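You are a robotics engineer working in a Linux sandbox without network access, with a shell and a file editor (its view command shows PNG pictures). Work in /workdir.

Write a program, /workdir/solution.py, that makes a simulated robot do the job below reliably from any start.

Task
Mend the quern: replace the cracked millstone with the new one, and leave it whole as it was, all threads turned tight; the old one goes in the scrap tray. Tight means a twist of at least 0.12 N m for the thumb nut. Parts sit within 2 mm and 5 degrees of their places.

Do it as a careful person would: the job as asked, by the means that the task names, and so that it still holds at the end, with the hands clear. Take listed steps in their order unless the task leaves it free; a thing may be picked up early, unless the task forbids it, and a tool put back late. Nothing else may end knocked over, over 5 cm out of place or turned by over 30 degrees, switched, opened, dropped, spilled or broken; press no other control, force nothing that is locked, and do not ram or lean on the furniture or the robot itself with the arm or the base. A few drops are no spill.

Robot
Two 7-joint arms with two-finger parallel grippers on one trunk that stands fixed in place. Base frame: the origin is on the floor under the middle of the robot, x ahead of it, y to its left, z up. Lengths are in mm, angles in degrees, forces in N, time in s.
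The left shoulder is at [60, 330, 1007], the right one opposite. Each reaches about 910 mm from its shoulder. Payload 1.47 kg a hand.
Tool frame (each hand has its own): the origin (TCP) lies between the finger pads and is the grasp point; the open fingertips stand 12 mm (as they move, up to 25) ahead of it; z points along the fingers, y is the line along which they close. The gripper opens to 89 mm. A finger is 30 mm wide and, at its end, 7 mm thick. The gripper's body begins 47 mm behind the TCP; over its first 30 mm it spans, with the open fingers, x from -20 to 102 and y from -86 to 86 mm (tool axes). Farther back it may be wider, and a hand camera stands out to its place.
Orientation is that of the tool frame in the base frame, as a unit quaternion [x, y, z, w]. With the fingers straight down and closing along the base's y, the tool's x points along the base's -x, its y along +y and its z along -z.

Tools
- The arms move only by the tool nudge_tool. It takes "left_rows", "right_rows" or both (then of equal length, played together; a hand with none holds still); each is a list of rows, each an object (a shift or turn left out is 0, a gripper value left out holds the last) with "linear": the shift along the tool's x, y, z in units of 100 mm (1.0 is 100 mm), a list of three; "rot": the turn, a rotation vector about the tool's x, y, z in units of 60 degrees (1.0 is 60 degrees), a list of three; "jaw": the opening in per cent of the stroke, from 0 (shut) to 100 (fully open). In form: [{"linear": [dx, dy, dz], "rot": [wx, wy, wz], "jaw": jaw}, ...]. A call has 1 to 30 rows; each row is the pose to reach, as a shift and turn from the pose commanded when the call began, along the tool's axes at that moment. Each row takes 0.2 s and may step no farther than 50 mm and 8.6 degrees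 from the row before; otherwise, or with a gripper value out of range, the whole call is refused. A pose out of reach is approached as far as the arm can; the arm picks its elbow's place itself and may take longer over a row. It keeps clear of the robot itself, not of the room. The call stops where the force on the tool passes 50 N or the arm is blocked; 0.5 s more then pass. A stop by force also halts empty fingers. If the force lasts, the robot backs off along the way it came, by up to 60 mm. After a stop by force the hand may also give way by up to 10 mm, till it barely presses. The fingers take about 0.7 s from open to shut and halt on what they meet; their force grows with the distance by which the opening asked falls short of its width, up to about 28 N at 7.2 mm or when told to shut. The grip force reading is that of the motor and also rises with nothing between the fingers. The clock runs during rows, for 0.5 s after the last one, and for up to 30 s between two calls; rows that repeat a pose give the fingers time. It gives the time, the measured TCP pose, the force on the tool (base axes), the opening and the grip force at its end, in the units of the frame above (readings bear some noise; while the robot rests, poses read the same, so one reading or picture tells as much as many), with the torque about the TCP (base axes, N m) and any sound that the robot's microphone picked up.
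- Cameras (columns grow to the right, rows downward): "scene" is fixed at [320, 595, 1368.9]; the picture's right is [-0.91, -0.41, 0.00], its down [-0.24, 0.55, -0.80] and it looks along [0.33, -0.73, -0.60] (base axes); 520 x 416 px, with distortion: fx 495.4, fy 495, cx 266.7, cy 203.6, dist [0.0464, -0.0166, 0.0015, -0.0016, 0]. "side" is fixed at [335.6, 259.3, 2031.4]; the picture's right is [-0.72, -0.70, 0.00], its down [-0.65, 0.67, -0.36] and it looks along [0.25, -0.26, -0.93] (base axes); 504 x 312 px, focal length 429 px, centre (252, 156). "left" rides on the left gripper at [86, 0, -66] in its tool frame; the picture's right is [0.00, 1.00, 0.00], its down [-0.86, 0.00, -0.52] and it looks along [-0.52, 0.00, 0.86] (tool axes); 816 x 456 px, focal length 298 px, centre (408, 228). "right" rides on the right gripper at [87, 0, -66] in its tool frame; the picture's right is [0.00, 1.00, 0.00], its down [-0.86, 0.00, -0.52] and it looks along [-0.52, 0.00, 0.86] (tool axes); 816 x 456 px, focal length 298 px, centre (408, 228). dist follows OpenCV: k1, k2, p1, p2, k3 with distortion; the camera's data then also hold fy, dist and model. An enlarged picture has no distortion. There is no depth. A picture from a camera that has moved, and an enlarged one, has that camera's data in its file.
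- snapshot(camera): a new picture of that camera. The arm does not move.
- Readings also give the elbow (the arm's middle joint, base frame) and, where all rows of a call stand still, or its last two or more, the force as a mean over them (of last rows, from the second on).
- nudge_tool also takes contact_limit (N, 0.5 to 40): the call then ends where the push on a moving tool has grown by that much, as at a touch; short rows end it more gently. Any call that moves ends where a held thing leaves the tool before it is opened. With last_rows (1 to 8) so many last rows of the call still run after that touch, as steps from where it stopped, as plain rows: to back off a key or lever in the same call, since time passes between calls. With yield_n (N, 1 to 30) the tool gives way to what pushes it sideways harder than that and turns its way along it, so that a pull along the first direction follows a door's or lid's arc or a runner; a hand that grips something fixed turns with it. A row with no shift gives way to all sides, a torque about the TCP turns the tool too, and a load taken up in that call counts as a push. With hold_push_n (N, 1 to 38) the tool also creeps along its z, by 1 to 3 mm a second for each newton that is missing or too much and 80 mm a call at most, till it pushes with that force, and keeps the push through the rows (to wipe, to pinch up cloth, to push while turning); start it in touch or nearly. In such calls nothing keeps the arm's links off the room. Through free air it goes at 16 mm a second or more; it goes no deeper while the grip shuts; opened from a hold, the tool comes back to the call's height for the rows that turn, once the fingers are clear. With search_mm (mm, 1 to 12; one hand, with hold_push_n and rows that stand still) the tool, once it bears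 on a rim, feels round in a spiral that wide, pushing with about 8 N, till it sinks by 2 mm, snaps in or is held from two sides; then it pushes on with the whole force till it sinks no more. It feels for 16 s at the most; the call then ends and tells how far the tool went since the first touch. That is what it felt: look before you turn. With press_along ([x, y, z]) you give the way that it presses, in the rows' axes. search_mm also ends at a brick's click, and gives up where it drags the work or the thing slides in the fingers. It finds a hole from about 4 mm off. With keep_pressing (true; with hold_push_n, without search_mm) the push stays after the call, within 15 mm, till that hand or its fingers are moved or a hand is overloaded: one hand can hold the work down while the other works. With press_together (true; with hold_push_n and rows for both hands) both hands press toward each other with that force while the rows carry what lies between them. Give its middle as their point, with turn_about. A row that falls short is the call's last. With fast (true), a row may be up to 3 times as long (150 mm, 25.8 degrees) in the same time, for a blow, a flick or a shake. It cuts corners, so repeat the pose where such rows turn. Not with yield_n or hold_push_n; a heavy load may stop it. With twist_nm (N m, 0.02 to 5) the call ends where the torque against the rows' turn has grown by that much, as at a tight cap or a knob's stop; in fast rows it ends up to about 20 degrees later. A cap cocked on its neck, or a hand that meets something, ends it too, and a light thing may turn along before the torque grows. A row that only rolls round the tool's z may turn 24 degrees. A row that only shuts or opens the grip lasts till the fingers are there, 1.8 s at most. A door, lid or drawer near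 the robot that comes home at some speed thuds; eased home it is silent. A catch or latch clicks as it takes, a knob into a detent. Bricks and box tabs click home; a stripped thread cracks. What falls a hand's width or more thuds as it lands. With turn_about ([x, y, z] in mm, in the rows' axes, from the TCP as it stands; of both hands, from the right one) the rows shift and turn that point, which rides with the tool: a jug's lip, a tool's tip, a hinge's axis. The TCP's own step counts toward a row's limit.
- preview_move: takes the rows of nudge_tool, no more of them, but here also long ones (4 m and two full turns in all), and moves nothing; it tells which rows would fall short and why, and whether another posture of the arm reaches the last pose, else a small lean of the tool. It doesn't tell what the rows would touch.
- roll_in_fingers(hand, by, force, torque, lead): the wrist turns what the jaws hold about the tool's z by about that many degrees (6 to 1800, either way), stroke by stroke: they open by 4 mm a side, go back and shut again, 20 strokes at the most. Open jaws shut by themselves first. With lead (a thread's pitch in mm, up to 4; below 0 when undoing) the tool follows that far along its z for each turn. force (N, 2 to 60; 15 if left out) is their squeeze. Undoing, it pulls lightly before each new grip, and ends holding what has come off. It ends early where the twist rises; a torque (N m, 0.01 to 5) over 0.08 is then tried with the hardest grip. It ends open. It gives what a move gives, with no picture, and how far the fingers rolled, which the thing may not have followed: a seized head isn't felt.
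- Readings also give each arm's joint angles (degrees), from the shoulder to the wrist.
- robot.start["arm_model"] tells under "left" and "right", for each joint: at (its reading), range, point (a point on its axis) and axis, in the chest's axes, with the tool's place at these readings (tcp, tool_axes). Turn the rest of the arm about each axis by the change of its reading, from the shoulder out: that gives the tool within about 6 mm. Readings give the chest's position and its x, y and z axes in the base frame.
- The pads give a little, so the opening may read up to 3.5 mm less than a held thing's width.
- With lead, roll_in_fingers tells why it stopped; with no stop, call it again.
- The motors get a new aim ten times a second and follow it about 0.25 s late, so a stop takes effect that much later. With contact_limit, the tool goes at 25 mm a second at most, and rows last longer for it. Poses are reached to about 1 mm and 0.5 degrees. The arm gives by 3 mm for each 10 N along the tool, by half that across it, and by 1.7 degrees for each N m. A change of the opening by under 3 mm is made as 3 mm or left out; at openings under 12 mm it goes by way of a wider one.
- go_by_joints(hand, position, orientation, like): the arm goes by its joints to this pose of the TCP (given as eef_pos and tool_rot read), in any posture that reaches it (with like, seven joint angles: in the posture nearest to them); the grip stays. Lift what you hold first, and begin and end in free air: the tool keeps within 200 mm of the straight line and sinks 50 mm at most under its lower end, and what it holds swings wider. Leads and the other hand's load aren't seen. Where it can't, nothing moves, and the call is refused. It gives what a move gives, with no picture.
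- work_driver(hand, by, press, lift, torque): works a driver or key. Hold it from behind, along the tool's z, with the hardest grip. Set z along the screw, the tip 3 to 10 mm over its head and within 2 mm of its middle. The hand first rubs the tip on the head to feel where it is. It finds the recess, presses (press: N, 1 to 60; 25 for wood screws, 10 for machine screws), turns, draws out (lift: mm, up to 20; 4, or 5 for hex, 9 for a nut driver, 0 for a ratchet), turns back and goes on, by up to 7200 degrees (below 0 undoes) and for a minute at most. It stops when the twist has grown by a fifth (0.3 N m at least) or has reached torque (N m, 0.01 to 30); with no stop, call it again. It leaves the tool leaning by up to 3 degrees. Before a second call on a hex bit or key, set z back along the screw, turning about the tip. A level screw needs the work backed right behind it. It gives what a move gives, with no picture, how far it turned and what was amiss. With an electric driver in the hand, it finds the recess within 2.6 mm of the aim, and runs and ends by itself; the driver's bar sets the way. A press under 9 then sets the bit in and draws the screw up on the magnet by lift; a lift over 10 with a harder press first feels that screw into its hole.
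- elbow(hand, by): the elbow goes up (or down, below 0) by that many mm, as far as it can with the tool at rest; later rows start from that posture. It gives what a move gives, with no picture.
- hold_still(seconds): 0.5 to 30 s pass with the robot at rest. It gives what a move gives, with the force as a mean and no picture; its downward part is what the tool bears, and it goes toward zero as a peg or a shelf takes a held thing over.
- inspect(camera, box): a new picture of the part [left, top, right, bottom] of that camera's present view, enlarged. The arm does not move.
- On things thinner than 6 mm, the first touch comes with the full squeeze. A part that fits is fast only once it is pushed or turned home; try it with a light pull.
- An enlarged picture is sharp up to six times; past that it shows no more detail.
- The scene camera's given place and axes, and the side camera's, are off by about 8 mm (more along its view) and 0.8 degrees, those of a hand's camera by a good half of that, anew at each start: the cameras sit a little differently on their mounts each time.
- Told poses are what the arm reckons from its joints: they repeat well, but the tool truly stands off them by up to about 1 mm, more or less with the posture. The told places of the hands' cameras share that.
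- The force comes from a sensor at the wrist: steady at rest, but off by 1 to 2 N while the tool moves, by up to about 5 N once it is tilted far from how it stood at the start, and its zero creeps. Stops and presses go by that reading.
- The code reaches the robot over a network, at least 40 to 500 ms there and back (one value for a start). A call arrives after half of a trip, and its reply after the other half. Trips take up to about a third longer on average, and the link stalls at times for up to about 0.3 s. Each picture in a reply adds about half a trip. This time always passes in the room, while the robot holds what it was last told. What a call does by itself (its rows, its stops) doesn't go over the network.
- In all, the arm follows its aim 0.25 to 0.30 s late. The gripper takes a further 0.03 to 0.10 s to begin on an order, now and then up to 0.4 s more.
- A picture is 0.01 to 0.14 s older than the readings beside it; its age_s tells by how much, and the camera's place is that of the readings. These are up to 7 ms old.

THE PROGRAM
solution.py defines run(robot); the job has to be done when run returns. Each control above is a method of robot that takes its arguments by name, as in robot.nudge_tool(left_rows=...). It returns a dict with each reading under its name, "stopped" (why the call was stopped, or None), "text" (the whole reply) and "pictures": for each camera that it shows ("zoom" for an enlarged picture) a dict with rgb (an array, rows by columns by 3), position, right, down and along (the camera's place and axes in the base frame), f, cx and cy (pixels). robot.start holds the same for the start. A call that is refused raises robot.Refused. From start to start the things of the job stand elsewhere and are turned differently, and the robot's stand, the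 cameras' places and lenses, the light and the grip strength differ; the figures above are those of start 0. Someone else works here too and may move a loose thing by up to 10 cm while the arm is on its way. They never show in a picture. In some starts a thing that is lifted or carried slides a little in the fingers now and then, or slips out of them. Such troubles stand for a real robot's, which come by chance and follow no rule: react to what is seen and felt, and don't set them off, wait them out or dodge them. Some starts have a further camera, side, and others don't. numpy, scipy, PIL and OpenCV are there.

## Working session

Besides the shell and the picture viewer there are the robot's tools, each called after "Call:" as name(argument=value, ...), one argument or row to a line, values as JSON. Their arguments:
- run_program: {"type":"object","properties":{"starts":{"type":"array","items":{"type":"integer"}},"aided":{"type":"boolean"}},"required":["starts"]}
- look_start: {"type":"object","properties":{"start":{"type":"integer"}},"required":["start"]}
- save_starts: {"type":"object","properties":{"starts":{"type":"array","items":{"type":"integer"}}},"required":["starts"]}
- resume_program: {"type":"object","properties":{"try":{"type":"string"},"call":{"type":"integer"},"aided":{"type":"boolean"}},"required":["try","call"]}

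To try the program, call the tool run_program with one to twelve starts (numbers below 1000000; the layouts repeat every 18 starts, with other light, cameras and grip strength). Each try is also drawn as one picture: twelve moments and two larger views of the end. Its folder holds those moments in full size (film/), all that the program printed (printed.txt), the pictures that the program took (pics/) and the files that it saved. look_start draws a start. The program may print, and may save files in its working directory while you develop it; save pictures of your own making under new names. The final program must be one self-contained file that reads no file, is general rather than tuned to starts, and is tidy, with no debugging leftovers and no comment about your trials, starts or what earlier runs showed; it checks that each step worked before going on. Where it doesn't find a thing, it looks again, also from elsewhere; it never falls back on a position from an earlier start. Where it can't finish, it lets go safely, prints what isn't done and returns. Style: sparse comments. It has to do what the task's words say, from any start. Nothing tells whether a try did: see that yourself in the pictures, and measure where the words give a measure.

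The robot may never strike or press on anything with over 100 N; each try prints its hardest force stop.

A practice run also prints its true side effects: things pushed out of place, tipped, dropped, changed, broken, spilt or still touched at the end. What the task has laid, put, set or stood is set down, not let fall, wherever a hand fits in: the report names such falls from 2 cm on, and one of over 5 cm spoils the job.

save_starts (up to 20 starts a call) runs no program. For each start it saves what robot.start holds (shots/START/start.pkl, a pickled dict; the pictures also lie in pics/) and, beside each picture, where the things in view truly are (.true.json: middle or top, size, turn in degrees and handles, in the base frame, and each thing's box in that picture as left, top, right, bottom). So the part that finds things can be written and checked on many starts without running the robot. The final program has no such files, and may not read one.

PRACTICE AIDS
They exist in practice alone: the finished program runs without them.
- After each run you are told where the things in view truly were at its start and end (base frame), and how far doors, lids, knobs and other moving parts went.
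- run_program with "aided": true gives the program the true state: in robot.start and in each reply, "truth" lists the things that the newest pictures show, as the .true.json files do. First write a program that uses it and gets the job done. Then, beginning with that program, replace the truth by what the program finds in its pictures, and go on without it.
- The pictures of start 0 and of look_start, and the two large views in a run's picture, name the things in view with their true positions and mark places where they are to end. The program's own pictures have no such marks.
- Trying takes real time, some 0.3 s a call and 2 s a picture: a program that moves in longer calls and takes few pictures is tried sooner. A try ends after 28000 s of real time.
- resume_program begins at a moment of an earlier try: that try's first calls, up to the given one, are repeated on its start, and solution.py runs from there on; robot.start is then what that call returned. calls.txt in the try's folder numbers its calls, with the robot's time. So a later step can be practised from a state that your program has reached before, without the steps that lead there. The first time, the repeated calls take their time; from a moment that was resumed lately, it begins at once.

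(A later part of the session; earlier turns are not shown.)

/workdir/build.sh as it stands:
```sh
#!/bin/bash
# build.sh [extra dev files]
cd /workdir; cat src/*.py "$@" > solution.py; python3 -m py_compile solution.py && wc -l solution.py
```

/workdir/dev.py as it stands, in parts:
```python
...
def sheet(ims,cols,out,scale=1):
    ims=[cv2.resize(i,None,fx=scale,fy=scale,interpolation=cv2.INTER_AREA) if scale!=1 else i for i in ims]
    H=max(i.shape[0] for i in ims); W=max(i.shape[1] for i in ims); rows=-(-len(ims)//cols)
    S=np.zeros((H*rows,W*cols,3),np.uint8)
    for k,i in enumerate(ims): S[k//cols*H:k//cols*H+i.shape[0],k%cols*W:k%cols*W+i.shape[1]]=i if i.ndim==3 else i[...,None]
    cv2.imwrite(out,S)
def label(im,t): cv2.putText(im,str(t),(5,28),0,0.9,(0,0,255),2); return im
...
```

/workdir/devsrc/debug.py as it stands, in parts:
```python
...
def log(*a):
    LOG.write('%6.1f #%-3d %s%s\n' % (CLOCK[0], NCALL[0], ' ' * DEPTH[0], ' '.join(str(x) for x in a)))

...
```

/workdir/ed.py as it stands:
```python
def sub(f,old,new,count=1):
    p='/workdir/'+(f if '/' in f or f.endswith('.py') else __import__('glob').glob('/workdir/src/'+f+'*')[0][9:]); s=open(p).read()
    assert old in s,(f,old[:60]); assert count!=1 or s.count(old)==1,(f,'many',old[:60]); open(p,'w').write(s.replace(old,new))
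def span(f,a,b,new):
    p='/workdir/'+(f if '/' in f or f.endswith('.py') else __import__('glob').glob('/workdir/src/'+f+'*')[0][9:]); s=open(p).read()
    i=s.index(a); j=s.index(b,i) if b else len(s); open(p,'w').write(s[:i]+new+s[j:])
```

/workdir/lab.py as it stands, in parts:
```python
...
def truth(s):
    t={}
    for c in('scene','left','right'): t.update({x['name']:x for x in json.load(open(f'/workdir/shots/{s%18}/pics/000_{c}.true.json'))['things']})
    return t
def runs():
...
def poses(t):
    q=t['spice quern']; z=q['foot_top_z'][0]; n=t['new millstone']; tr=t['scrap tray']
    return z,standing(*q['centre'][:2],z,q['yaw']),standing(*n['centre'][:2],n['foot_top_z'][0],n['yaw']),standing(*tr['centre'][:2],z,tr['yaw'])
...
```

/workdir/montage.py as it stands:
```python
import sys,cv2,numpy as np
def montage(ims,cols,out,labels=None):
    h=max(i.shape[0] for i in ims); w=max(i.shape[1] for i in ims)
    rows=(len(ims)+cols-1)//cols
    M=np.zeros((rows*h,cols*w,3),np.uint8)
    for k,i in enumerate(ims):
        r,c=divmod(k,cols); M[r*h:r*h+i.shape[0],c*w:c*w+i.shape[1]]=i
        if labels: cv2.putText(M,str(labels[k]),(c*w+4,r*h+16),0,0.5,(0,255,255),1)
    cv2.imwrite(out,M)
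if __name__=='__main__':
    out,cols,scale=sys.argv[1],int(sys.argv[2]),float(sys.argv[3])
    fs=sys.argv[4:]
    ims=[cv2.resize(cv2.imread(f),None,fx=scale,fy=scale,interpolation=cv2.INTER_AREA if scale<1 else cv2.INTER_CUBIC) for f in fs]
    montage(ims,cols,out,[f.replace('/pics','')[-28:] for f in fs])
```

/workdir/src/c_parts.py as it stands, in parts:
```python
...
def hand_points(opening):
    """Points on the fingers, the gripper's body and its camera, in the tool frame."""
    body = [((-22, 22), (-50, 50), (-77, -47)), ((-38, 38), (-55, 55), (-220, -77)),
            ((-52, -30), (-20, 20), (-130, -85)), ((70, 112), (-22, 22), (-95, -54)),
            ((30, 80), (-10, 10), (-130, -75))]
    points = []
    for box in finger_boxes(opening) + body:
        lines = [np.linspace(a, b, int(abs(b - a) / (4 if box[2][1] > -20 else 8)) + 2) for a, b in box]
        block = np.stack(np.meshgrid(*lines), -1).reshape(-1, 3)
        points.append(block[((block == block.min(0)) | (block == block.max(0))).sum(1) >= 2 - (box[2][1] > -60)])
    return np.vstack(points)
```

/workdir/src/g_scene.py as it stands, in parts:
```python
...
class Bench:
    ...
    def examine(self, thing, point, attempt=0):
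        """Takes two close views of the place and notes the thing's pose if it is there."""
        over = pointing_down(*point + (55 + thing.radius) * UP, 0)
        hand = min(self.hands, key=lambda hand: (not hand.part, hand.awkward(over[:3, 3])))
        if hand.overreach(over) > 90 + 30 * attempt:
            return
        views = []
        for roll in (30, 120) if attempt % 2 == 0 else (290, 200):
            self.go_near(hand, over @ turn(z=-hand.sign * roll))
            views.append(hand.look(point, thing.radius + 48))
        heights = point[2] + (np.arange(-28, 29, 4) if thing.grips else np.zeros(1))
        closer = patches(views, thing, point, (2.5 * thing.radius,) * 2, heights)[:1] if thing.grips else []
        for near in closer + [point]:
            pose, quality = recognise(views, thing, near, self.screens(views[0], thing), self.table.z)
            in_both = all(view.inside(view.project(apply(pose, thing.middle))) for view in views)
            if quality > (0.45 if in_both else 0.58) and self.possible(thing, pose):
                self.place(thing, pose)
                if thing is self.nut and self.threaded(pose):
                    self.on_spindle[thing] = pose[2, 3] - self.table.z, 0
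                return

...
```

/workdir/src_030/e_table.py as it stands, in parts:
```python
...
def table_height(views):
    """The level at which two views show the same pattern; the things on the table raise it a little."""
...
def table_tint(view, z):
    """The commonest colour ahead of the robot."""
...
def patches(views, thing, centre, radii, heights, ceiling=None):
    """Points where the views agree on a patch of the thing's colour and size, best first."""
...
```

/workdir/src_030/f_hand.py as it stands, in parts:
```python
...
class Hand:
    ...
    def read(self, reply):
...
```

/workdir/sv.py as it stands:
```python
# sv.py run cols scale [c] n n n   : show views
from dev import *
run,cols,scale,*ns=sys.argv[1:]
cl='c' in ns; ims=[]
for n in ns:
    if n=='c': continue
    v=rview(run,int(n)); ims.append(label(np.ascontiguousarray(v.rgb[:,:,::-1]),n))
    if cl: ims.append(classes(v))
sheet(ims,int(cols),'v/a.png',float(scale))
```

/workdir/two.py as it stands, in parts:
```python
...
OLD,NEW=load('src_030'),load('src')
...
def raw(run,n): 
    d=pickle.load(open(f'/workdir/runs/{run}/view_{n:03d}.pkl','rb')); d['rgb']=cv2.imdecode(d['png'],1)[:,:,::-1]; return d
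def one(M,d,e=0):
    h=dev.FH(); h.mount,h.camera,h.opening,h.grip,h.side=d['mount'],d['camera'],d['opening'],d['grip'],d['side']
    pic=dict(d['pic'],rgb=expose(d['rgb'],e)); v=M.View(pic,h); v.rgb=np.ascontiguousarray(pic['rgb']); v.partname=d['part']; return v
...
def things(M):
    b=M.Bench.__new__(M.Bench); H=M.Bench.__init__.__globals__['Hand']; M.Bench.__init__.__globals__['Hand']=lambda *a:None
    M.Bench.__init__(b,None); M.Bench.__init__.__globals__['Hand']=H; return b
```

```bash
cd /workdir; sed -n '478,500p;520,575p' runs/030_start301/log.txt | cut -c1-220 | grep -v "travel(\|match "; python3 sv.py 030_start301 2 1 40 41 42 43
```

```text
 544.6 #160   feel(right, (620.9 -105.6 854.1 y-97.5 t179.6), 5, step=2) -> 0.00 at (621.1 -105.5 855.8 y-97.5 t179.4) w34.0 F[-1, -1, 3] j[6, 34, 20, 91, -14, 57, -52] 
 544.6 #160   release(right)
 545.5 #161    set_jaws(right, 48.00) -> None at (621.1 -105.4 853.7 y-97.5 t179.4) w48.3 F[0, 0, 0] j[6, 34, 20, 92, -14, 57, -52] 
 545.5 #161  look_down_at(crank)
 546.5 #162    move(right, [(621.1 -105.4 870.4 y-97.5 t179.4)]) -> False at (620.8 -105.7 871.0 y-97.5 t179.4) w48.3 F[0, 0, 0] j[6, 32, 20, 91, -13, 59, -52] 
 548.7 #163    move(right, [(620.8 -105.9 899.5 y-97.5 t180.0) of 5], 37, 88.70) -> False at (620.5 -105.3 900.3 y-97.5 t179.7) w88.3 F[0, 0, 0] j[5, 31, 21, 88, -12, 63, -54] 
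 548.7 #164   look(right, [620.8, -105.9, 824.5], 72) -> view39  
 548.7 #164   confirm(view39, quern)
 548.7 #164    confirm -> None (620.6 -106.0 739.5 y-96.2 t0.0) 
 548.7 #164   confirm(view39, crank)
 548.7 #164    confirm -> None (620.4 -106.3 828.8 y-96.2 t0.3) 
 548.7 #164 ==== STEP screw_on_nut [('right', [1.13, 3.58, -2.59, -0.15, -0.12, -0.09]), ('left', [-2.21, -3.58, 9.39, -0.32, -0.08, -0.14])]
 548.7 #164 start_nut()
 548.7 #164  fetch(thumb nut, right)
 548.7 #164   pick(right, thumb nut, True, None)
 548.7 #164    approach(right, thumb nut, True, None)
 548.7 #165     plan_grasp(right, thumb nut, True, None) -> [(549.3 -184.8 779.8 y-62.4 t180.0), 28]  
 550.4 #166      move(right, [(620.7 -105.7 913.2 y-97.5 t179.9)]) -> False at (621.3 -106.2 913.7 y-97.5 t179.7) w88.3 F[0, 0, 0] j[5, 30, 21, 87, -11, 65, -54] 
 553.0 #167      move(right, [(549.3 -184.8 875.8 y-62.4 t180.0) of 8], 37, 42) -> False at (548.7 -184.8 876.1 y-62.5 t179.9) w41.6 F[0, 0, 0] j[-8, 15, 26, 115, -8, 51, -95] 
 566.5 #176   look(right) -> view41  
 570.4 #177    move(right, [(460.6 64.0 1049.5 y-10.0 t170.0) of 15], 37, 88.70) -> False at (460.6 63.6 1048.8 y-10.1 t170.0) w88.8 F[0, 0, 0] j[15, 27, 37, 72, -7, 91, -120] 
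 570.4 #178   look(right) -> view42  
 574.1 #179    move(right, [(620.6 -46.0 1049.5 y-90.0 t170.0) of 14], 37, 88.70) -> False at (620.9 -46.6 1049.2 y-90.3 t170.1) w88.8 F[0, -1, 0] j[10, 30, 20, 66, -1, 81, -62] 
 574.1 #180   look(right) -> view43  
 574.1 #180   survey -> [view43 of 3] 
 574.1 #180  patches thumb nut [[552.0, -184.0, 755.0], [920.0, -344.0, 775.0], [920.0, -172.0, 775.0]]
 574.1 #180  examine(thumb nut, [552.0, -184.0, 754.5], 0)
 579.4 #181    move(right, [(552.0 -184.0 848.8 y-30.0 t180.0) of 13], 37, 88.70) -> False at (552.2 -184.0 848.3 y-30.0 t179.9) w88.8 F[0, 0, 0] j[-6, 18, 24, 116, -10, 48, -126] 
 579.4 #182   look(right, [552.0, -184.0, 754.5], 64) -> view44  
 583.9 #183    move(right, [(552.0 -184.0 834.5 y-120.0 t180.0) of 15], 37, 88.70) -> False at (552.4 -184.3 834.4 y-119.9 t180.0) w88.8 F[0, 0, 0] j[2, 19, 15, 117, -7, 45, -39] 
 583.9 #184   look(right, [552.0, -184.0, 754.5], 64) -> view45  
 583.9 #184   patches thumb nut [[552.0, -188.0, 751.0]]
 583.9 #184   recognise([view44, view45], thumb nut, [552.0, -188.0, 750.5], [[shape, (620.4 -106.3 828.8 y-96.2 t0.3)] of 5], 739.52) -> [(549.9 -184.4 739.4 y-3.1 t0.3), 0.69]  cpu 1.3
 583.9 #184   possible(thumb nut, (549.9 -184.4 739.4 y-3.1 t0.3)) -> True  
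 583.9 #184 start_nut()
 583.9 #184  fetch(thumb nut, right)
 583.9 #184   pick(right, thumb nut, True, None)
 583.9 #184    approach(right, thumb nut, True, None)
 583.9 #185     plan_grasp(right, thumb nut, True, None) -> [(549.9 -184.4 779.8 y161.9 t180.0), 27]  
 589.6 #186      move(right, [(549.9 -184.4 819.8 y161.9 t180.0) of 13], 37, 41) -> False at (550.1 -184.3 820.4 y161.9 t179.9) w41.3 F[0, 0, 0] j[13, 19, 3, 118, -2, 43, 36] 
 589.6 #187     look(right, [549.9, -184.4, 752.5], 54) -> view46  
 589.6 #187     confirm(view46, thumb nut)
 589.6 #187      confirm -> None (550.4 -184.2 739.5 y-2.9 t0.0) 
 590.8 #188     move(right, [(550.4 -184.2 820.0 y161.9 t180.0)], opening=41) -> False at (550.1 -184.3 820.4 y162.1 t179.9) w41.3 F[0, 0, 0] j[13, 19, 3, 118, -2, 43, 36] 
 594.4 #189      move(right, [(550.4 -184.2 779.8 y161.9 t180.0)], 3, contact_limit=5) -> False at (550.8 -184.0 779.3 y162.1 t179.9) w41.3 F[0, -1, 0] j[11, 24, 5, 119, -3, 37, 37] 
 594.4 #189     feel(right, (550.4 -184.2 779.8 y161.9 t180.0), 5, step=3) -> 0.00 at (550.8 -184.0 779.3 y162.1 t179.9) w41.3 F[0, -1, 0] j[11, 24, 5, 119, -3, 37, 37] 
 594.4 #189     approach -> 27 
 595.4 #190    set_jaws(right, 0) -> None at (550.9 -184.0 779.5 y162.1 t179.9) w27.3 F[0, -1, 0] j[11, 24, 5, 119, -3, 37, 37] 
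 595.4 #190    pick -> True 
 595.4 #190  line_up(thumb nut, -185.00)
 598.0 #191    move(right, [(550.5 -184.2 820.5 y161.9 t180.0)], 5, contact_limit=12) -> False at (550.7 -184.1 821.2 y162.1 t179.9) w27.3 F[0, -1, -1] j[11, 19, 6, 118, -3, 43, 36] 
 605.3 #193    move(right, [(620.0 -106.1 914.5 y-20.0 t179.9) of 26], 19, None) -> False at (620.0 -106.0 914.3 y-20.0 t179.9) w27.3 F[0, 0, -1] j[-2, 32, 31, 87, -17, 66, -128] 
 605.3 #194   look(right, [620.6, -106.0, 824.5], 72) -> view47  
 605.3 #194   measure_grip(view47)
 605.3 #194    measure_grip -> None grip (-0.4 -0.0 -39.9 y-163.8 t0.1) sure True part (619.6 -106.1 874.5 y176.2 t0.0) 
 605.3 #194   confirm(view47, quern)
 605.3 #194    confirm -> None (620.5 -106.1 739.5 y-96.2 t0.0) 
 607.9 #195    move(right, [(620.8 -106.2 892.4 y-21.2 t179.9)], 4, contact_limit=5) -> False at (620.7 -106.3 892.4 y-21.0 t179.9) w27.3 F[0, 0, -1] j[-2, 33, 30, 89, -18, 63, -126] 
```

View /workdir/v/a.png

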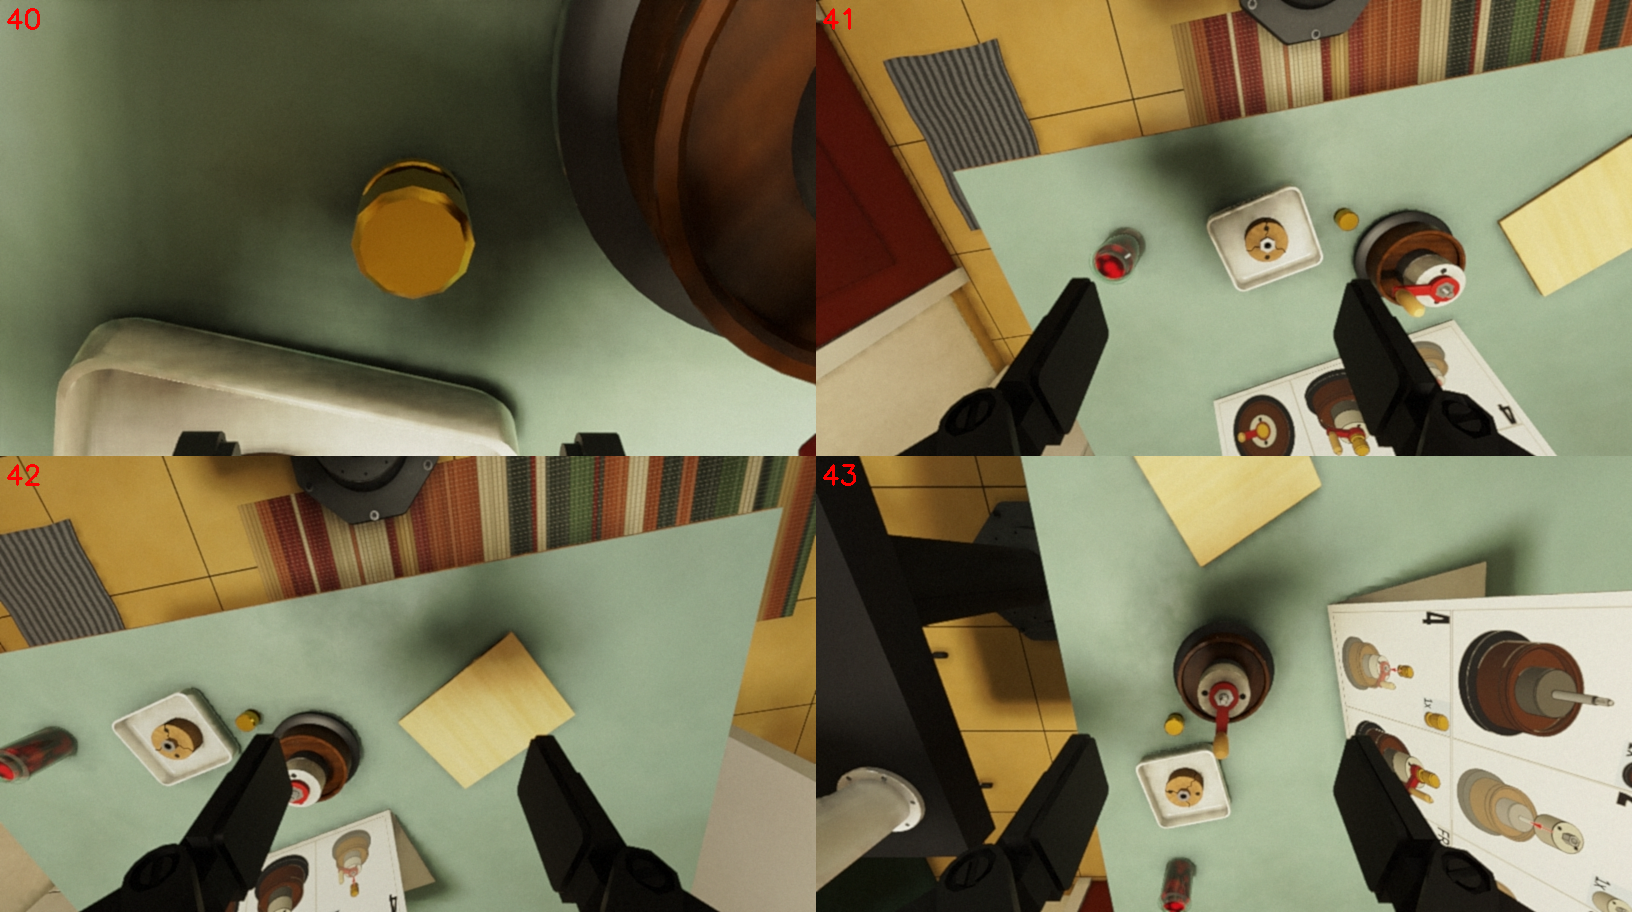

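```bash
cd /workdir; cat src/f_hand.py
```

```text
# ---------------------------------------------------------------- one arm with its hand and camera

class Hand:
    OPEN = 88.7
    MID_YAW = 140    # the last joint turns about 175 degrees to either side of this
    PLAIN_POSTURE = [-18, 14, 0, 92, 0, 74, -120]

    def __init__(self, robot, side):
        self.robot, self.side, self.sign = robot, side, 1 if side == "left" else -1
        self.shoulder = np.add(robot.start["chest position"], robot.start["arm_model"][side]["point"][0])
        self.read(robot.start)
        self.aim = self.pose
        picture = robot.start["pictures"][side]
        self.f, self.picture_size = picture["f"], np.array(picture["rgb"].shape[1::-1])
        self.camera, self.mount = inverse(self.pose) @ camera_pose(picture), np.eye(4)
        self.table_tint = np.zeros(3)
        self.part, self.grip, self.width, self.sure = None, None, 0.0, False
        self.fell_short = False

    def read(self, reply):
        self.pose = shift(*reply[self.side + "_eef_pos"])
        self.pose[:3, :3] = Rotation.from_quat(reply[self.side + "_tool_rot"]).as_matrix()
        self.opening = reply[self.side + "_gripper_width"]
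        self.force = np.linalg.norm(reply[self.side + "_force"])
        self.joints = reply[self.side + "_joint angles"]
        wrist = self.sign * (self.MID_YAW + self.joints[6])
        self.yaw = wrist + wrap(yaw_of(self.pose) - wrist)

    def act(self, control, **arguments):
        """Runs a control and makes sure that what was held still is; returns why it stopped."""
        reply = control(**arguments)
        self.read(reply)
        stop, self.fell_short = reply["stopped"] or "", "out of reach" in reply["text"]
        if self.part and ("left the tool" in stop or self.opening < self.width - 9):
            self.read(self.robot.hold_still(seconds=1.0))
        if self.part and self.opening < self.width - 9:
            part, self.aim, self.sure = self.part, self.pose, False
            if self.opening > 3:    # still caught by a narrower piece, such as a stone's boss
                self.grip, self.width = shift(z=22) @ self.grip, self.opening
                raise Again(f"the {part.name} slid down in the fingers")
            self.part, part.last_seen = None, self.pose[:3, 3]
            raise Again(f"the {part.name} slipped out of the fingers")
        return stop

    def nudge(self, rows, **options):
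        return self.act(self.robot.nudge_tool, **{self.side + "_rows": rows}, **options)

    def unwound(self, yaw, last=None):
        """The yaw as the wrist's last joint has to reach it."""
        near = self.yaw if last is None else last
        near = near if abs(wrap(yaw - near)) < 12 else self.sign * self.MID_YAW
        return near + wrap(yaw - near)

    def strain(self, yaw, easy=125):
        yaw = self.unwound(yaw)
        return max(abs(yaw - self.sign * self.MID_YAW) - easy, 0) / 3 + abs(yaw - self.yaw) / 90

    def awkward(self, point):
        """Above -10, the arm is near its full stretch at this point."""
        return max(self.overreach(pointing_down(*point, 0)), -10)

    def twisted(self):
        """Whether the shoulder or the wrist is wound out of the arm's plane, toward the end of its range."""
        x, y = (self.pose[:3, 3] - self.shoulder)[:2]
        swing = self.joints[0] - np.degrees(np.arctan2(-self.sign * y, x))
        return abs(swing) > 55 or abs(self.joints[4]) > 60 or self.joints[5] < 10

    def untwist(self, goal):
        orientation = Rotation.from_matrix(goal[:3, :3]).as_quat().tolist()
        with suppress(self.robot.Refused):
            self.act(self.robot.go_by_joints, hand=self.side, position=goal[:3, 3].tolist(),
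                     orientation=orientation, like=self.PLAIN_POSTURE)
        self.aim = self.pose

    def overreach(self, pose):
        gap = pose[:3, 3] - 247 * pose[:3, 2] - self.shoulder
        return np.hypot(*gap[:2]) - 70 - np.sqrt(max(635 ** 2 - gap[2] ** 2, 0))

    def pulled_in(self, pose, limit=-15.0):
        return shift(*unit((self.shoulder - pose[:3, 3])[:2]) * max(self.overreach(pose) - limit, 0)) @ pose

    def route(self, poses, step, swing=8.0):
        """Steps through the poses, turning the way round that the wrist allows."""
        def state(pose, last):
            yaw = self.unwound(yaw_of(pose), last)
            return np.r_[pose[:3, 3], yaw, rotation_vector(turn(z=-yaw) @ pose @ turn(y=180))]

        states = [state(self.aim, self.yaw)]
        for pose in poses:
            change = state(pose, states[-1][3]) - states[-1]
            angle = abs(change[3]) + 1.6 * np.linalg.norm(change[4:])
            count = int(max(np.linalg.norm(change[:3]) / step, angle / swing)) + 1
            states += [states[-1] + change * (k + 1) / count for k in range(count)]
        return [standing(*s[:4]) @ turn(*s[4:]) @ turn(y=180) for s in states[1:]]

    def rows(self, poses):
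        rows, last = [], np.zeros(3)
        for pose in poses:
            change = inverse(self.aim) @ pose
            rot = rotation_vector(change)
            last = min(rot, rot - 360 * unit(rot), key=lambda option: np.linalg.norm(option - last))
            rows.append({"linear": (change[:3, 3] / 100).tolist(), "rot": (last / 60).tolist()})
        return rows

    def reaches(self, pose):
        rows = self.rows(self.route([raised(pose, 60), pose], 100, 25))
        return "fall short" not in self.robot.preview_move(**{self.side + "_rows": rows[-30:]})["text"]

    def move(self, poses, step=30.0, opening=None, **options):
        """Goes through the poses; returns whether a touch ended the move."""
        route, retries = self.route(poses, step), 2
        while route:
            count = 30 if max(angle_between(self.aim, pose) for pose in route[:30]) < 150 else 18
            leg, route = route[:count], route[count:]
            rows = self.rows(leg + leg[-1:] * (not route and len(leg) < 30))
            if opening is not None:
                rows = [dict(row, jaw=min(100 * opening / self.OPEN, 100)) for row in rows]
            stop = self.nudge(rows, **options)
            goal, error = leg[-1], inverse(leg[-1]) @ self.pose
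            missed = np.linalg.norm(error[:3, 3]) > 2.5 or angle_between(goal, self.pose) > 2
            pressing = missed and self.force > 8
            if "as much as was asked" in stop or (pressing and "contact_limit" in options):
                way = unit(goal[:3, 3] - self.aim[:3, 3])
                self.aim = shift(*way * (way @ (self.pose - goal)[:3, 3])) @ goal
                return True
            if not (stop or missed):
                # Each move lands a little off at random, so the readings only trim the reckoned aim.
                self.aim = goal @ shift(*error[:3, 3] / 4) @ turn(*rotation_vector(error) / 4)
                continue
            blocked = pressing or (stop and (self.part or "left the tool" not in stop))
            self.aim, self.sure = self.pose, self.sure and not (blocked or self.fell_short)
            if blocked:
                raise Blocked(f"the {self.side} hand was stopped on its way")
            if self.fell_short:
                raise OutOfReach(f"the {self.side} arm fell short")
            gaps = [np.linalg.norm((pose - self.pose)[:3, 3]) + angle_between(pose, self.pose) for pose in leg]
            route, retries = self.route(leg[np.argmin(gaps):] * (retries > 0) + route, step), retries - 1
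        return False

    def feel(self, goal, force, step=1.5):
        """Goes gently to the goal; returns how far before it something was in the way."""
        for _ in range(4):
            before = self.pose[2, 3]
            if not self.move([goal], step, contact_limit=force):
                return 0.0
            if abs(before - self.pose[2, 3]) < 1.5:
                break
        return abs(self.pose[2, 3] - goal[2, 3])

    def press(self, rows, force, **options):
        stop = self.nudge(rows, hold_push_n=force, **options)
        self.aim = self.pose
        return stop

    def set_jaws(self, opening):
        self.nudge([{"jaw": min(100 * opening / self.OPEN, 100)}])

    def roll(self, by, **options):
        stop = self.act(self.robot.roll_in_fingers, hand=self.side, by=by, force=30,
                        lead=float(np.sign(by)) * THREAD_PITCH, **options)
        self.aim = self.pose
        return stop

    def look(self, point=None, radius=0.0):
        """A picture, enlarged to this radius about the point if there is one."""
        if point is None:
            return View(self.robot.snapshot(camera=self.side)["pictures"][self.side], self)
        local, size = apply(inverse(self.pose @ self.camera @ self.mount), point), self.picture_size
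        half = np.clip(self.f * radius / max(local[2], 1) / size[1], 0.09, 0.5) * size
        centre = np.clip(size / 2 + self.f * local[:2] / max(local[2], 1), half, size - half)
        box = np.r_[centre - half, centre + half].tolist()
        return View(self.robot.inspect(camera=self.side, box=box)["pictures"]["zoom"], self)
```

```bash
cd /workdir; ls runs/030_start301/film runs/030_start301/pics | head -50; ls runs/030_start301/pics | grep -c scene; grep -n "56[01]\.\|55[89]\." runs/030_start301/calls.txt | cut -c1-200
```

```text
runs/030_start301/film:
00_0s.png
01_19s.png
02_40s.png
03_69s.png
04_88s.png
05_109s.png
06_139s.png
07_296s.png
08_410s.png
09_514s.png
10_602s.png
11_789s.png

runs/030_start301/pics:
000_left.json
000_left.png
000_right.json
000_right.png
000_scene.json
000_scene.png
000_side.json
000_side.png
007_zoom.json
007_zoom.png
010_zoom.json
010_zoom.png
013_zoom.json
013_zoom.png
016_zoom.json
016_zoom.png
019_zoom.json
019_zoom.png
030_zoom.json
030_zoom.png
033_zoom.json
033_zoom.png
036_zoom.json
036_zoom.png
039_zoom.json
039_zoom.png
042_zoom.json
042_zoom.png
048_right.json
048_right.png
050_right.json
050_right.png
053_right.json
053_right.png
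055_zoom.json
2
170:170 558.6 s nudge_tool
171:171 559.7 s nudge_tool
172:172 560.9 s nudge_tool
```

```bash
cd /workdir; python3 - <<'E'
import cv2,numpy as np,glob
fs=sorted(glob.glob('runs/030_start301/film/*.png'))
ims=[cv2.imread(f) for f in fs]; print(ims[0].shape)
from dev import sheet,label
sheet([label(ims[i],fs[i][-12:-4]) for i in(2,3,6,7,8,10)],3,'v/a.png',600/ims[0].shape[1])
E
```

```text
(400, 640, 3)
```

View /workdir/v/a.png

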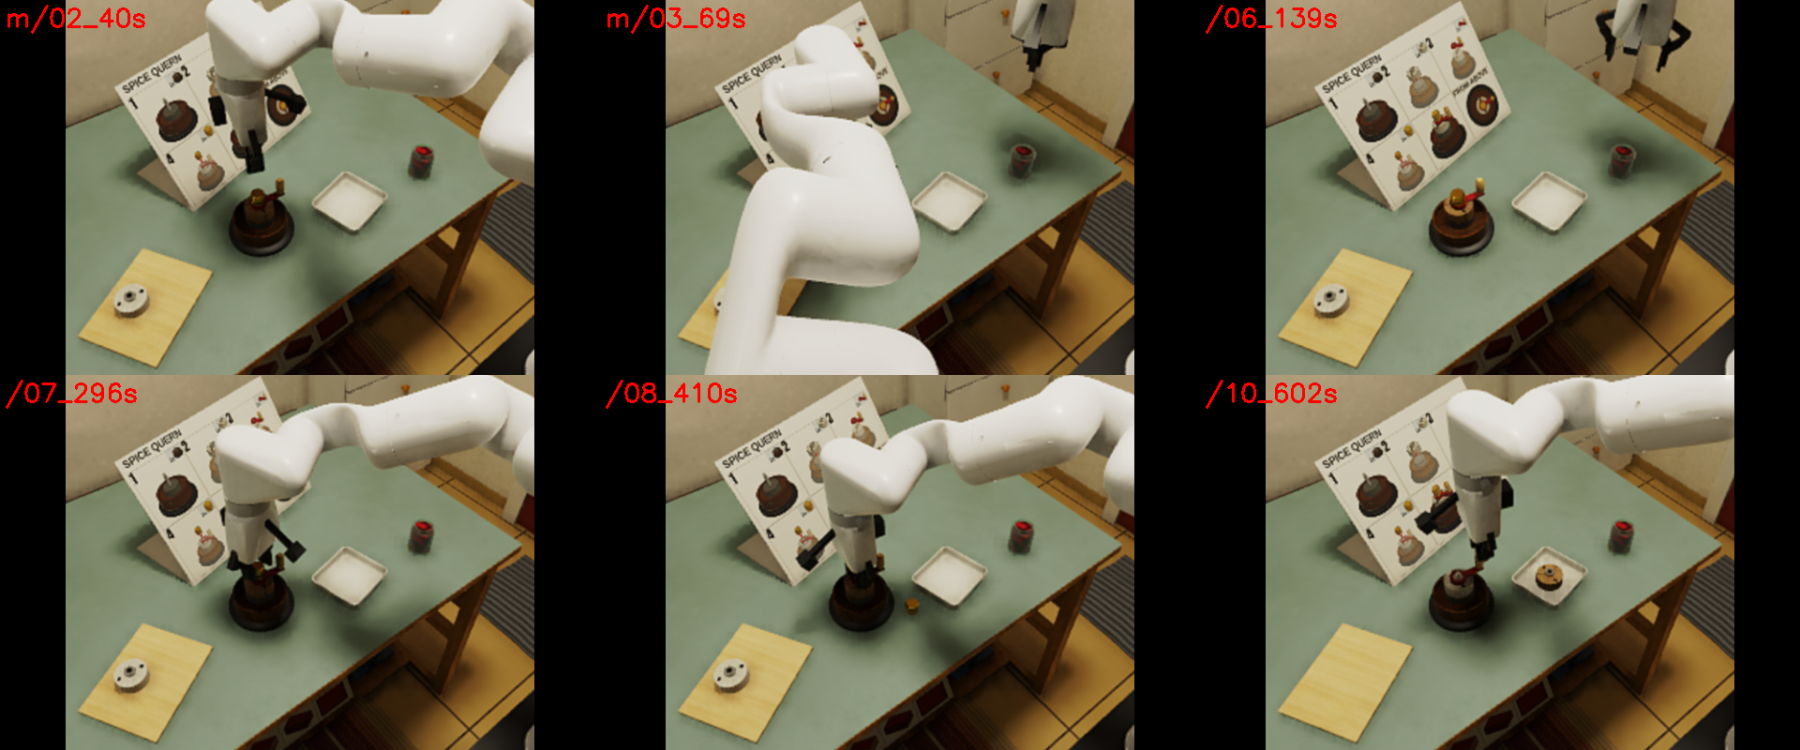

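```bash
cd /workdir; python3 - <<'E'
from ed import *
sub('c','''    body = [((-22, 22), (-50, 50), (-77, -47)), ((-38, 38), (-55, 55), (-220, -77)),
''','''    knuckle = max(opening / 2 + 44, 52)
    body = [((-22, 22), (-knuckle, knuckle), (-77, -45)), ((-38, 38), (-55, 55), (-220, -77)),
''')
import glob,re,os,numpy as np
for r in sorted(glob.glob('runs/030*')+glob.glob('runs/028*')+glob.glob('runs/016*')+glob.glob('runs/014*')):
    L=open(r+'/log.txt').read()
    q=re.search(r'calibrate\(right.*-> \((\S+) (\S+)',L); Q=np.array(q.groups(),float)
    S=[np.array(m,float) for m in re.findall(r'set_down\(\w+, \[(\S+), (\S+),',L)]
    print(r[5:],int(r.split('start')[1])%18,Q.round(),[(s.round().tolist(),round(np.hypot(*(s-Q)))) for s in S[:2]])
E
grep -h "met something" runs/0{14,16,24,26,30}*/printed.txt | sort | uniq -c; grep -l "met something" runs/0{14,16,24,26,30}*/printed.txt
```

```text
014_start201 3 [682. -50.] [([580.0, -110.0], 119), ([535.0, -170.0], 190)]
014_start203 5 [627.   3.] [([580.0, -110.0], 122), ([520.0, -170.0], 203)]
014_start205 7 [509.  19.] [([610.0, -65.0], 131), ([445.0, -95.0], 131)]
014_start206 8 [519.  12.] []
014_start207 9 [514. -42.] [([610.0, -125.0], 127), ([460.0, 85.0], 138)]
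014_start209 11 [512. -33.] [([565.0, -140.0], 119), ([460.0, -215.0], 189)]
014_start214 16 [585. -43.] [([640.0, -155.0], 124), ([610.0, -365.0], 323)]
014_start216 0 [602. -43.] [([655.0, -155.0], 124), ([550.0, -170.0], 137)]
016_start217 1 [574.  54.] [([655.0, -35.0], 120)]
016_start218 2 [ 684. -100.] [([565.0, -140.0], 125), ([505.0, -200.0], 205)]
016_start220 4 [582. -29.] [([670.0, -110.0], 120), ([475.0, -215.0], 215)]
016_start222 6 [632. -99.] [([535.0, -170.0], 120), ([490.0, -65.0], 146)]
016_start224 8 [520.  13.] [([460.0, -215.0], 236), ([460.0, -125.0], 150)]
016_start226 10 [ 559. -101.] [([505.0, -215.0], 126), ([460.0, -305.0], 226)]
016_start228 12 [542.  21.] [([595.0, -95.0], 127), ([520.0, -170.0], 192)]
016_start234 0 [602. -41.] [([655.0, -155.0], 126), ([550.0, -170.0], 139)]
028_start21 3 [682. -50.] [([580.0, -110.0], 118), ([535.0, -170.0], 189)]
028_start27 9 [515. -41.] [([610.0, -125.0], 127), ([610.0, -125.0], 127)]
028_start40 4 [580. -30.] [([490.0, -200.0], 193), ([475.0, -275.0], 267)]
030_start300 12 [542.  18.] [([535.0, -155.0], 174), ([505.0, -230.0], 251)]
030_start301 13 [ 621. -106.] [([550.0, -185.0], 106), ([685.0, -245.0], 153)]
030_start302 14 [585. -55.] [([535.0, -155.0], 112), ([475.0, -215.0], 194)]
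030_start303 15 [500. -54.] [([595.0, -110.0], 111), ([415.0, -245.0], 209)]
030_start304 16 [585. -44.] [([640.0, -155.0], 124), ([460.0, -95.0], 135)]
030_start305 17 [660.  -4.] [([595.0, -110.0], 125), ([550.0, -185.0], 212)]
030_start306 0 [602. -43.] []
030_start307 1 [573.  52.] [([655.0, -35.0], 120), ([475.0, -35.0], 131)]
      1 Trying again: the fingers met something on their way to the thumb nut.
runs/030_start301/printed.txt
```

```bash
cd /workdir; python3 - <<'E'
from ed import *
sub('g','quality > (0.45 if in_both else 0.58)','quality > (0.52 - attempt / 40 if in_both else 0.58)')
E
cat > bench4.py <<'E'
from two import *
part=int(sys.argv[1])
for s,(r,n) in list(lab.runs().items())[part::2]:
    z,Q,N,TR=lab.poses(lab.truth(s)); line=f'{r:13s}'; g=raw(r,n)['tint'][2]
    for e in (round((4.9-g)*1.4,2),0,round((5.47-g)*1.9,2)):
      line+=' ||'
      for M in(OLD,NEW):
        vs=[one(M,raw(r,k),e) for k in(1,2)]; b=things(M); zz=M.table_height(vs)
        for v in vs: v.hand.table_tint=M.table_tint(v,zz)
        pts=M.patches(vs,b.quern,(600,0),(250,450),[zz+25])
        k=[i for i,p in enumerate(pts) if np.hypot(*(p[:2]-Q[:2,3]))<45]
        line+=f' {zz-z:+3.0f} r{k[0] if k else 99} d{np.hypot(*(pts[k[0]][:2]-Q[:2,3])) if k else 99:2.0f} |'
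    print(line,flush=True)
E
python3 bench4.py 0 > b4a.txt & python3 bench4.py 1 > b4b.txt; wait; sort b4a.txt b4b.txt; cat ff.sh
```

```text
012_start1    ||  -2 r0 d 8 |  +2 r0 d 8 | ||  -2 r0 d 8 |  +2 r0 d 8 | ||  -2 r0 d11 |  +2 r0 d 8 |
012_start13   || +10 r0 d10 |  +6 r0 d10 | || +10 r0 d10 | +10 r0 d10 | || +10 r0 d10 |  +6 r0 d14 |
012_start15   || +10 r0 d17 | +18 r0 d17 | || +10 r0 d17 | +18 r0 d17 | || +18 r0 d17 | +14 r0 d17 |
012_start17   ||  -6 r0 d 7 |  -6 r0 d 7 | ||  -6 r0 d 7 |  -6 r0 d 7 | ||  -6 r0 d 7 |  -6 r0 d 7 |
012_start2    ||  +2 r0 d 3 |  +2 r0 d 3 | ||  +2 r0 d 3 |  +2 r0 d 3 | ||  +2 r0 d 3 |  +2 r0 d 3 |
012_start22   || +14 r0 d 5 | +14 r0 d 5 | || +14 r0 d 5 | +14 r0 d 5 | || +14 r0 d 5 | +14 r0 d 5 |
012_start32   ||  +6 r0 d 5 | +10 r0 d 5 | ||  +6 r0 d 5 | +10 r0 d 5 | ||  +6 r0 d 5 | +10 r0 d 5 |
012_start6    || +10 r0 d 1 | +10 r0 d 1 | ||  +6 r0 d 1 | +10 r0 d 1 | ||  +6 r0 d 1 |  +6 r0 d 1 |
013_start10   || +18 r0 d 8 | +18 r0 d 8 | || +18 r0 d 8 | +18 r0 d 8 | || +18 r0 d 8 | +14 r0 d 8 |
013_start11   || +22 r0 d11 | +22 r0 d11 | || +22 r0 d11 | +22 r0 d11 | || +22 r0 d11 | +22 r0 d11 |
013_start12   || +14 r0 d 9 | +10 r0 d 9 | || +10 r0 d 9 | +10 r0 d 9 | ||  +2 r0 d 9 |  +2 r0 d 9 |
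013_start3    ||  +6 r1 d16 |  +6 r1 d16 | ||  +6 r1 d 1 |  +6 r1 d 1 | ||  +6 r1 d16 |  +6 r1 d 1 |
013_start4    ||  +2 r0 d19 |  +2 r0 d13 | ||  +2 r0 d13 |  +2 r0 d13 | ||  +2 r0 d13 |  +2 r0 d13 |
013_start5    ||  -2 r0 d 6 |  +2 r0 d 6 | ||  -6 r0 d 6 |  -2 r0 d 6 | ||  -6 r0 d 6 |  -2 r0 d 6 |
013_start7    ||  +2 r0 d10 |  +2 r0 d10 | ||  +2 r0 d10 |  +2 r0 d10 | ||  -2 r0 d10 |  -2 r0 d10 |
013_start9    || +10 r0 d 9 | +10 r0 d 9 | ||  +6 r0 d 9 | +10 r0 d 9 | ||  +6 r0 d 9 |  +6 r0 d 9 |
014_start201  ||  -6 r0 d16 | -10 r0 d 1 | ||  -6 r0 d 1 | -10 r0 d 1 | ||  -6 r0 d 1 |  -6 r0 d16 |
014_start203  || -10 r0 d14 | -10 r0 d 6 | || -10 r0 d 6 | -10 r0 d 6 | || -10 r0 d 6 | -10 r0 d 6 |
014_start205  || +14 r0 d10 | +18 r0 d10 | || +14 r0 d10 | +18 r0 d10 | || +14 r0 d10 | +14 r0 d10 |
014_start206  || +10 r0 d 4 | +10 r0 d 4 | || +10 r0 d 4 | +10 r0 d 4 | || +10 r0 d 4 | +10 r0 d 4 |
014_start207  ||  -6 r0 d 9 |  -6 r0 d 9 | ||  -6 r0 d 9 |  -6 r0 d 9 | ||  -6 r0 d 9 |  -6 r0 d 9 |
014_start209  ||  +6 r0 d 6 | +10 r0 d 6 | ||  +2 r0 d 6 | +10 r0 d 6 | ||  +2 r0 d 6 | +10 r0 d 6 |
014_start214  || +10 r0 d 7 | +10 r0 d 7 | || +14 r0 d 7 | +10 r0 d 7 | || +14 r0 d 7 | +10 r0 d 7 |
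014_start216  ||  -6 r0 d 8 |  -6 r0 d 8 | ||  -6 r0 d 8 |  -6 r0 d 8 | || -10 r0 d 8 |  -6 r0 d 8 |
016_start218  ||  -6 r0 d 3 | -10 r0 d 3 | ||  -2 r0 d 3 | -10 r0 d 3 | ||  +6 r0 d 3 |  +6 r0 d19 |
016_start220  ||  -2 r0 d 5 |  -2 r0 d 5 | ||  -2 r0 d 5 |  -2 r0 d 5 | ||  -6 r0 d 5 |  -6 r0 d 5 |
016_start222  ||  -6 r0 d 1 |  -6 r0 d 1 | ||  -6 r0 d 1 |  -6 r0 d 1 | ||  -6 r0 d 1 |  -6 r0 d 1 |
016_start224  ||  +2 r0 d 4 |  +6 r0 d 4 | ||  +6 r0 d 4 |  +6 r0 d 4 | ||  +6 r0 d 4 | +18 r0 d 4 |
016_start226  ||  -2 r0 d 9 |  -2 r0 d 9 | ||  -2 r0 d 9 |  -2 r0 d 9 | ||  -2 r0 d 9 |  -6 r0 d 9 |
016_start228  || +10 r0 d 9 | +10 r0 d 9 | ||  +6 r0 d 9 | +10 r0 d 9 | ||  +6 r0 d 9 |  +2 r0 d 9 |
016_start234  ||  -6 r0 d 8 |  -2 r0 d 8 | ||  -6 r0 d16 |  -2 r0 d 8 | ||  -6 r0 d16 |  -2 r0 d 8 |
017_start217  ||  +2 r0 d11 |  +2 r0 d11 | ||  +2 r0 d11 |  +2 r0 d11 | ||  +2 r0 d11 |  +6 r0 d 8 |
018_start18   ||  -6 r0 d 8 |  -2 r0 d 8 | ||  -6 r0 d 8 |  -2 r0 d 8 | ||  -2 r0 d 8 |  -2 r0 d 8 |
018_start19   ||  -6 r0 d 8 |  -6 r0 d 8 | ||  -6 r0 d 8 |  -6 r0 d 8 | ||  -6 r0 d 8 |  -6 r0 d 8 |
018_start20   ||  -6 r0 d 3 |  -6 r0 d 3 | ||  -6 r0 d 3 |  -6 r0 d 3 | ||  -6 r0 d 3 |  -6 r0 d 3 |
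018_start24   || +10 r0 d17 | +10 r0 d17 | || +10 r0 d 1 | +10 r0 d17 | || +10 r0 d 1 | +10 r0 d17 |
018_start26   ||  +6 r0 d 4 |  +6 r0 d 4 | ||  +6 r0 d 4 |  +6 r0 d 4 | ||  +6 r0 d 4 |  +6 r0 d 4 |
018_start31   || +10 r0 d10 |  +2 r0 d10 | ||  +6 r0 d10 |  +2 r0 d10 | ||  +2 r0 d10 |  +6 r0 d10 |
018_start34   ||  +2 r0 d10 |  +6 r0 d10 | ||  +2 r0 d10 |  +6 r0 d10 | ||  +2 r0 d10 |  +2 r0 d10 |
018_start50   ||  -2 r0 d 5 |  -2 r0 d 5 | ||  -2 r0 d 5 |  -2 r0 d 5 | ||  -2 r0 d 5 |  -2 r0 d 5 |
028_start21   || -22 r0 d17 | -22 r0 d17 | || -18 r0 d17 | -22 r0 d17 | || -18 r0 d17 | -22 r0 d17 |
028_start27   ||  -2 r0 d 9 |  -2 r0 d 9 | ||  -2 r0 d 9 |  -2 r0 d 9 | ||  -6 r0 d 9 |  -2 r0 d 9 |
028_start40   ||  +6 r0 d19 |  +6 r0 d19 | ||  +6 r0 d19 |  +6 r0 d19 | ||  +2 r0 d13 |  +6 r0 d19 |
030_start300  || -14 r0 d 9 | -14 r0 d 9 | || -14 r0 d 9 | -14 r0 d 9 | || -14 r0 d 9 | -14 r0 d 9 |
030_start301  ||  -6 r0 d10 |  -6 r0 d10 | ||  -6 r0 d10 |  -6 r0 d10 | ||  -6 r0 d10 |  -6 r0 d10 |
030_start302  || +10 r0 d 5 | +10 r0 d 5 | || +10 r0 d 5 | +10 r0 d 5 | || +10 r0 d 5 | +10 r0 d 5 |
030_start303  ||  -2 r0 d 4 |  +6 r0 d 4 | ||  -6 r0 d 4 |  +6 r0 d 4 | || +146 r99 d99 | +146 r99 d99 |
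030_start304  ||  +2 r0 d 7 |  +2 r0 d 7 | ||  +2 r0 d 7 |  +2 r0 d 7 | ||  -2 r0 d 7 |  +2 r0 d 7 |
030_start305  || -18 r0 d 7 | -14 r0 d 7 | || -18 r0 d 7 | -18 r0 d 7 | || -18 r0 d 7 | -14 r0 d 7 |
030_start306  ||  -2 r0 d 9 |  -2 r0 d 9 | ||  +2 r0 d 8 |  -2 r0 d 9 | ||  +2 r0 d 8 |  +2 r0 d 9 |
030_start307  ||  -2 r0 d 8 |  -2 r0 d11 | ||  -2 r0 d 8 |  -2 r0 d11 | ||  -6 r0 d11 |  -2 r0 d11 |
#!/bin/bash
# ff.sh "start slip move seed" ...
export OMP_NUM_THREADS=1 OPENBLAS_NUM_THREADS=1; cd /workdir
printf '%s\n' "$@" | xargs -P2 -I{} sh -c 'python3 fake.py {} 2>&1 | grep -v "^Done" | sed "s/np\.\(True\|False\)_/\1/g; s/np.float64//g" | cut -c1-200 | tail -${N:-14} > /tmp/ff_$$.txt; echo "--- {}"; cat /tmp/ff_$$.txt'
```

```bash
cd /workdir; ./build.sh devsrc/debug.py; N=6 timeout 560 ./ff.sh "13 0 0 0" "0 0 0 0" "15 0 0 0" "14 0 0 0"
```

```text
1711 solution.py
--- 13 0 0 0
VERDICT 13 OK {'new': True, 'crank': True, 'nut': True, 'old': True, 'yaw': (-0.4), 't': 542}
--- 0 0 0 0
Trying again: the cracked stone doesn't come free.
VERDICT 0 OK {'new': True, 'crank': True, 'nut': True, 'old': True, 'yaw': (-0.0), 't': 557}
--- 15 0 0 0
VERDICT 15 OK {'new': True, 'crank': True, 'nut': True, 'old': True, 'yaw': (-0.3), 't': 503}
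--- 14 0 0 0
VERDICT 14 OK {'new': True, 'crank': True, 'nut': True, 'old': True, 'yaw': (-0.7), 't': 517}
```

```bash
cd /workdir; ls -dt runs/f* | head -4; grep -n "come free" -B14 -A12 runs/f0_0/log.txt | cut -c1-220 | head -60
```

```text
runs/f14_0
runs/f15_0
runs/f0_0
runs/f13_0
240- 238.3 #86      match [view25] (601.8 -42.1 805.5 y-123.0 t0.3) 0.80
241- 238.3 #86      confirm -> None (601.8 -42.1 805.5 y-123.0 t0.3) T[@238 [602.0, -42.0, 806.0] foot 0 y-123 t0]
242- 239.4 #87     move(right, [(601.8 -42.1 871.0 y-123.0 t180.0)], opening=72) -> False at (602.0 -41.9 870.8 y-123.0 t180.0) w72.0 F[0, 0, 0] j[28, 0, 0, 0, 0, 70, -16] 
243- 243.1 #88      move(right, [(601.8 -42.1 830.7 y-123.0 t180.0)], 3, contact_limit=5) -> False at (602.0 -41.7 830.6 y-123.0 t180.0) w72.0 F[0, 0, 0] j[28, 0, 0, 0, 0, 70, -16] 
244- 243.1 #88     feel(right, (601.8 -42.1 830.7 y-123.0 t180.0), 5, step=3) -> 0.00 at (602.0 -41.7 830.6 y-123.0 t180.0) w72.0 F[0, 0, 0] j[28, 0, 0, 0, 0, 70, -16] 
245- 243.1 #88     approach -> 58 
246- 244.0 #89    set_jaws(right, 0) -> None at (602.1 -41.8 830.6 y-123.0 t180.0) w57.0 F[0, 0, 0] j[28, 0, 0, 0, 0, 70, -16] 
247- 244.0 #89    pick -> True 
248- 244.0 #90  plan_rest(right, [[669.3, -263.8, 743.8]], 0, -122.96) -> [[669.3, -263.8, 743.8], -122.96]  
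249- 244.0 #90  travel(right, (669.6 -263.5 809.1 y-123.0 t180.0))
250- 247.7 #91      stop: the force on the tool changed by as much as was asked
251- 247.7 #91   move(right, [(601.8 -42.0 900.0 y-123.0 t180.0)], 5, contact_limit=12) -> True at (602.1 -41.8 830.6 y-123.0 t180.0) w57.0 F[0, 0, 0] j[28, 0, 0, 0, 0, 70, -16] 
252- 247.7 #91   release(right)
253- 248.6 #92    set_jaws(right, 71.00) -> None at (602.1 -41.8 830.6 y-123.0 t180.0) w71.0 F[0, 0, 0] j[28, 0, 0, 0, 0, 70, -16] 
254: 248.6 #92   !! Again the cracked stone doesn't come free 
255- 248.6 #92  fetch(cracked stone, right)
256- 248.6 #92   pick(right, cracked stone, True, None)
257- 248.6 #92    approach(right, cracked stone, True, None)
258- 248.6 #93     plan_grasp(right, cracked stone, True, None) -> [(601.9 -42.1 830.7 y-123.0 t180.0), 58]  
259- 248.6 #93     travel(right, (601.9 -42.1 870.7 y-123.0 t180.0), 72)
260- 249.7 #94      move(right, [(602.1 -41.8 857.8 y-123.0 t180.0)]) -> False at (602.2 -41.5 858.0 y-123.0 t180.0) w71.0 F[0, 0, 0] j[28, 0, 0, 0, 0, 70, -16] 
261- 251.6 #95      move(right, [(601.9 -42.1 870.7 y-123.0 t180.0) of 5], 37, 72) -> False at (602.0 -42.5 871.1 y-123.0 t180.0) w72.0 F[0, 0, 0] j[28, 0, 0, 0, 0, 70, -16] 
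262- 251.6 #96     look(right, [602.0, -42.0, 824.8], 72) -> view26  
263- 251.6 #96     confirm(view26, quern)
264- 251.6 #96      match [view26] (601.9 -42.0 739.7 y-123.0 t0.0) 0.78
265- 251.6 #96      confirm -> None (601.9 -42.0 739.8 y-123.0 t0.0) T[@252 [602.0, -42.0, 740.0] foot 0 y-123 t0]
266- 251.6 #96     confirm(view26, cracked stone)
```

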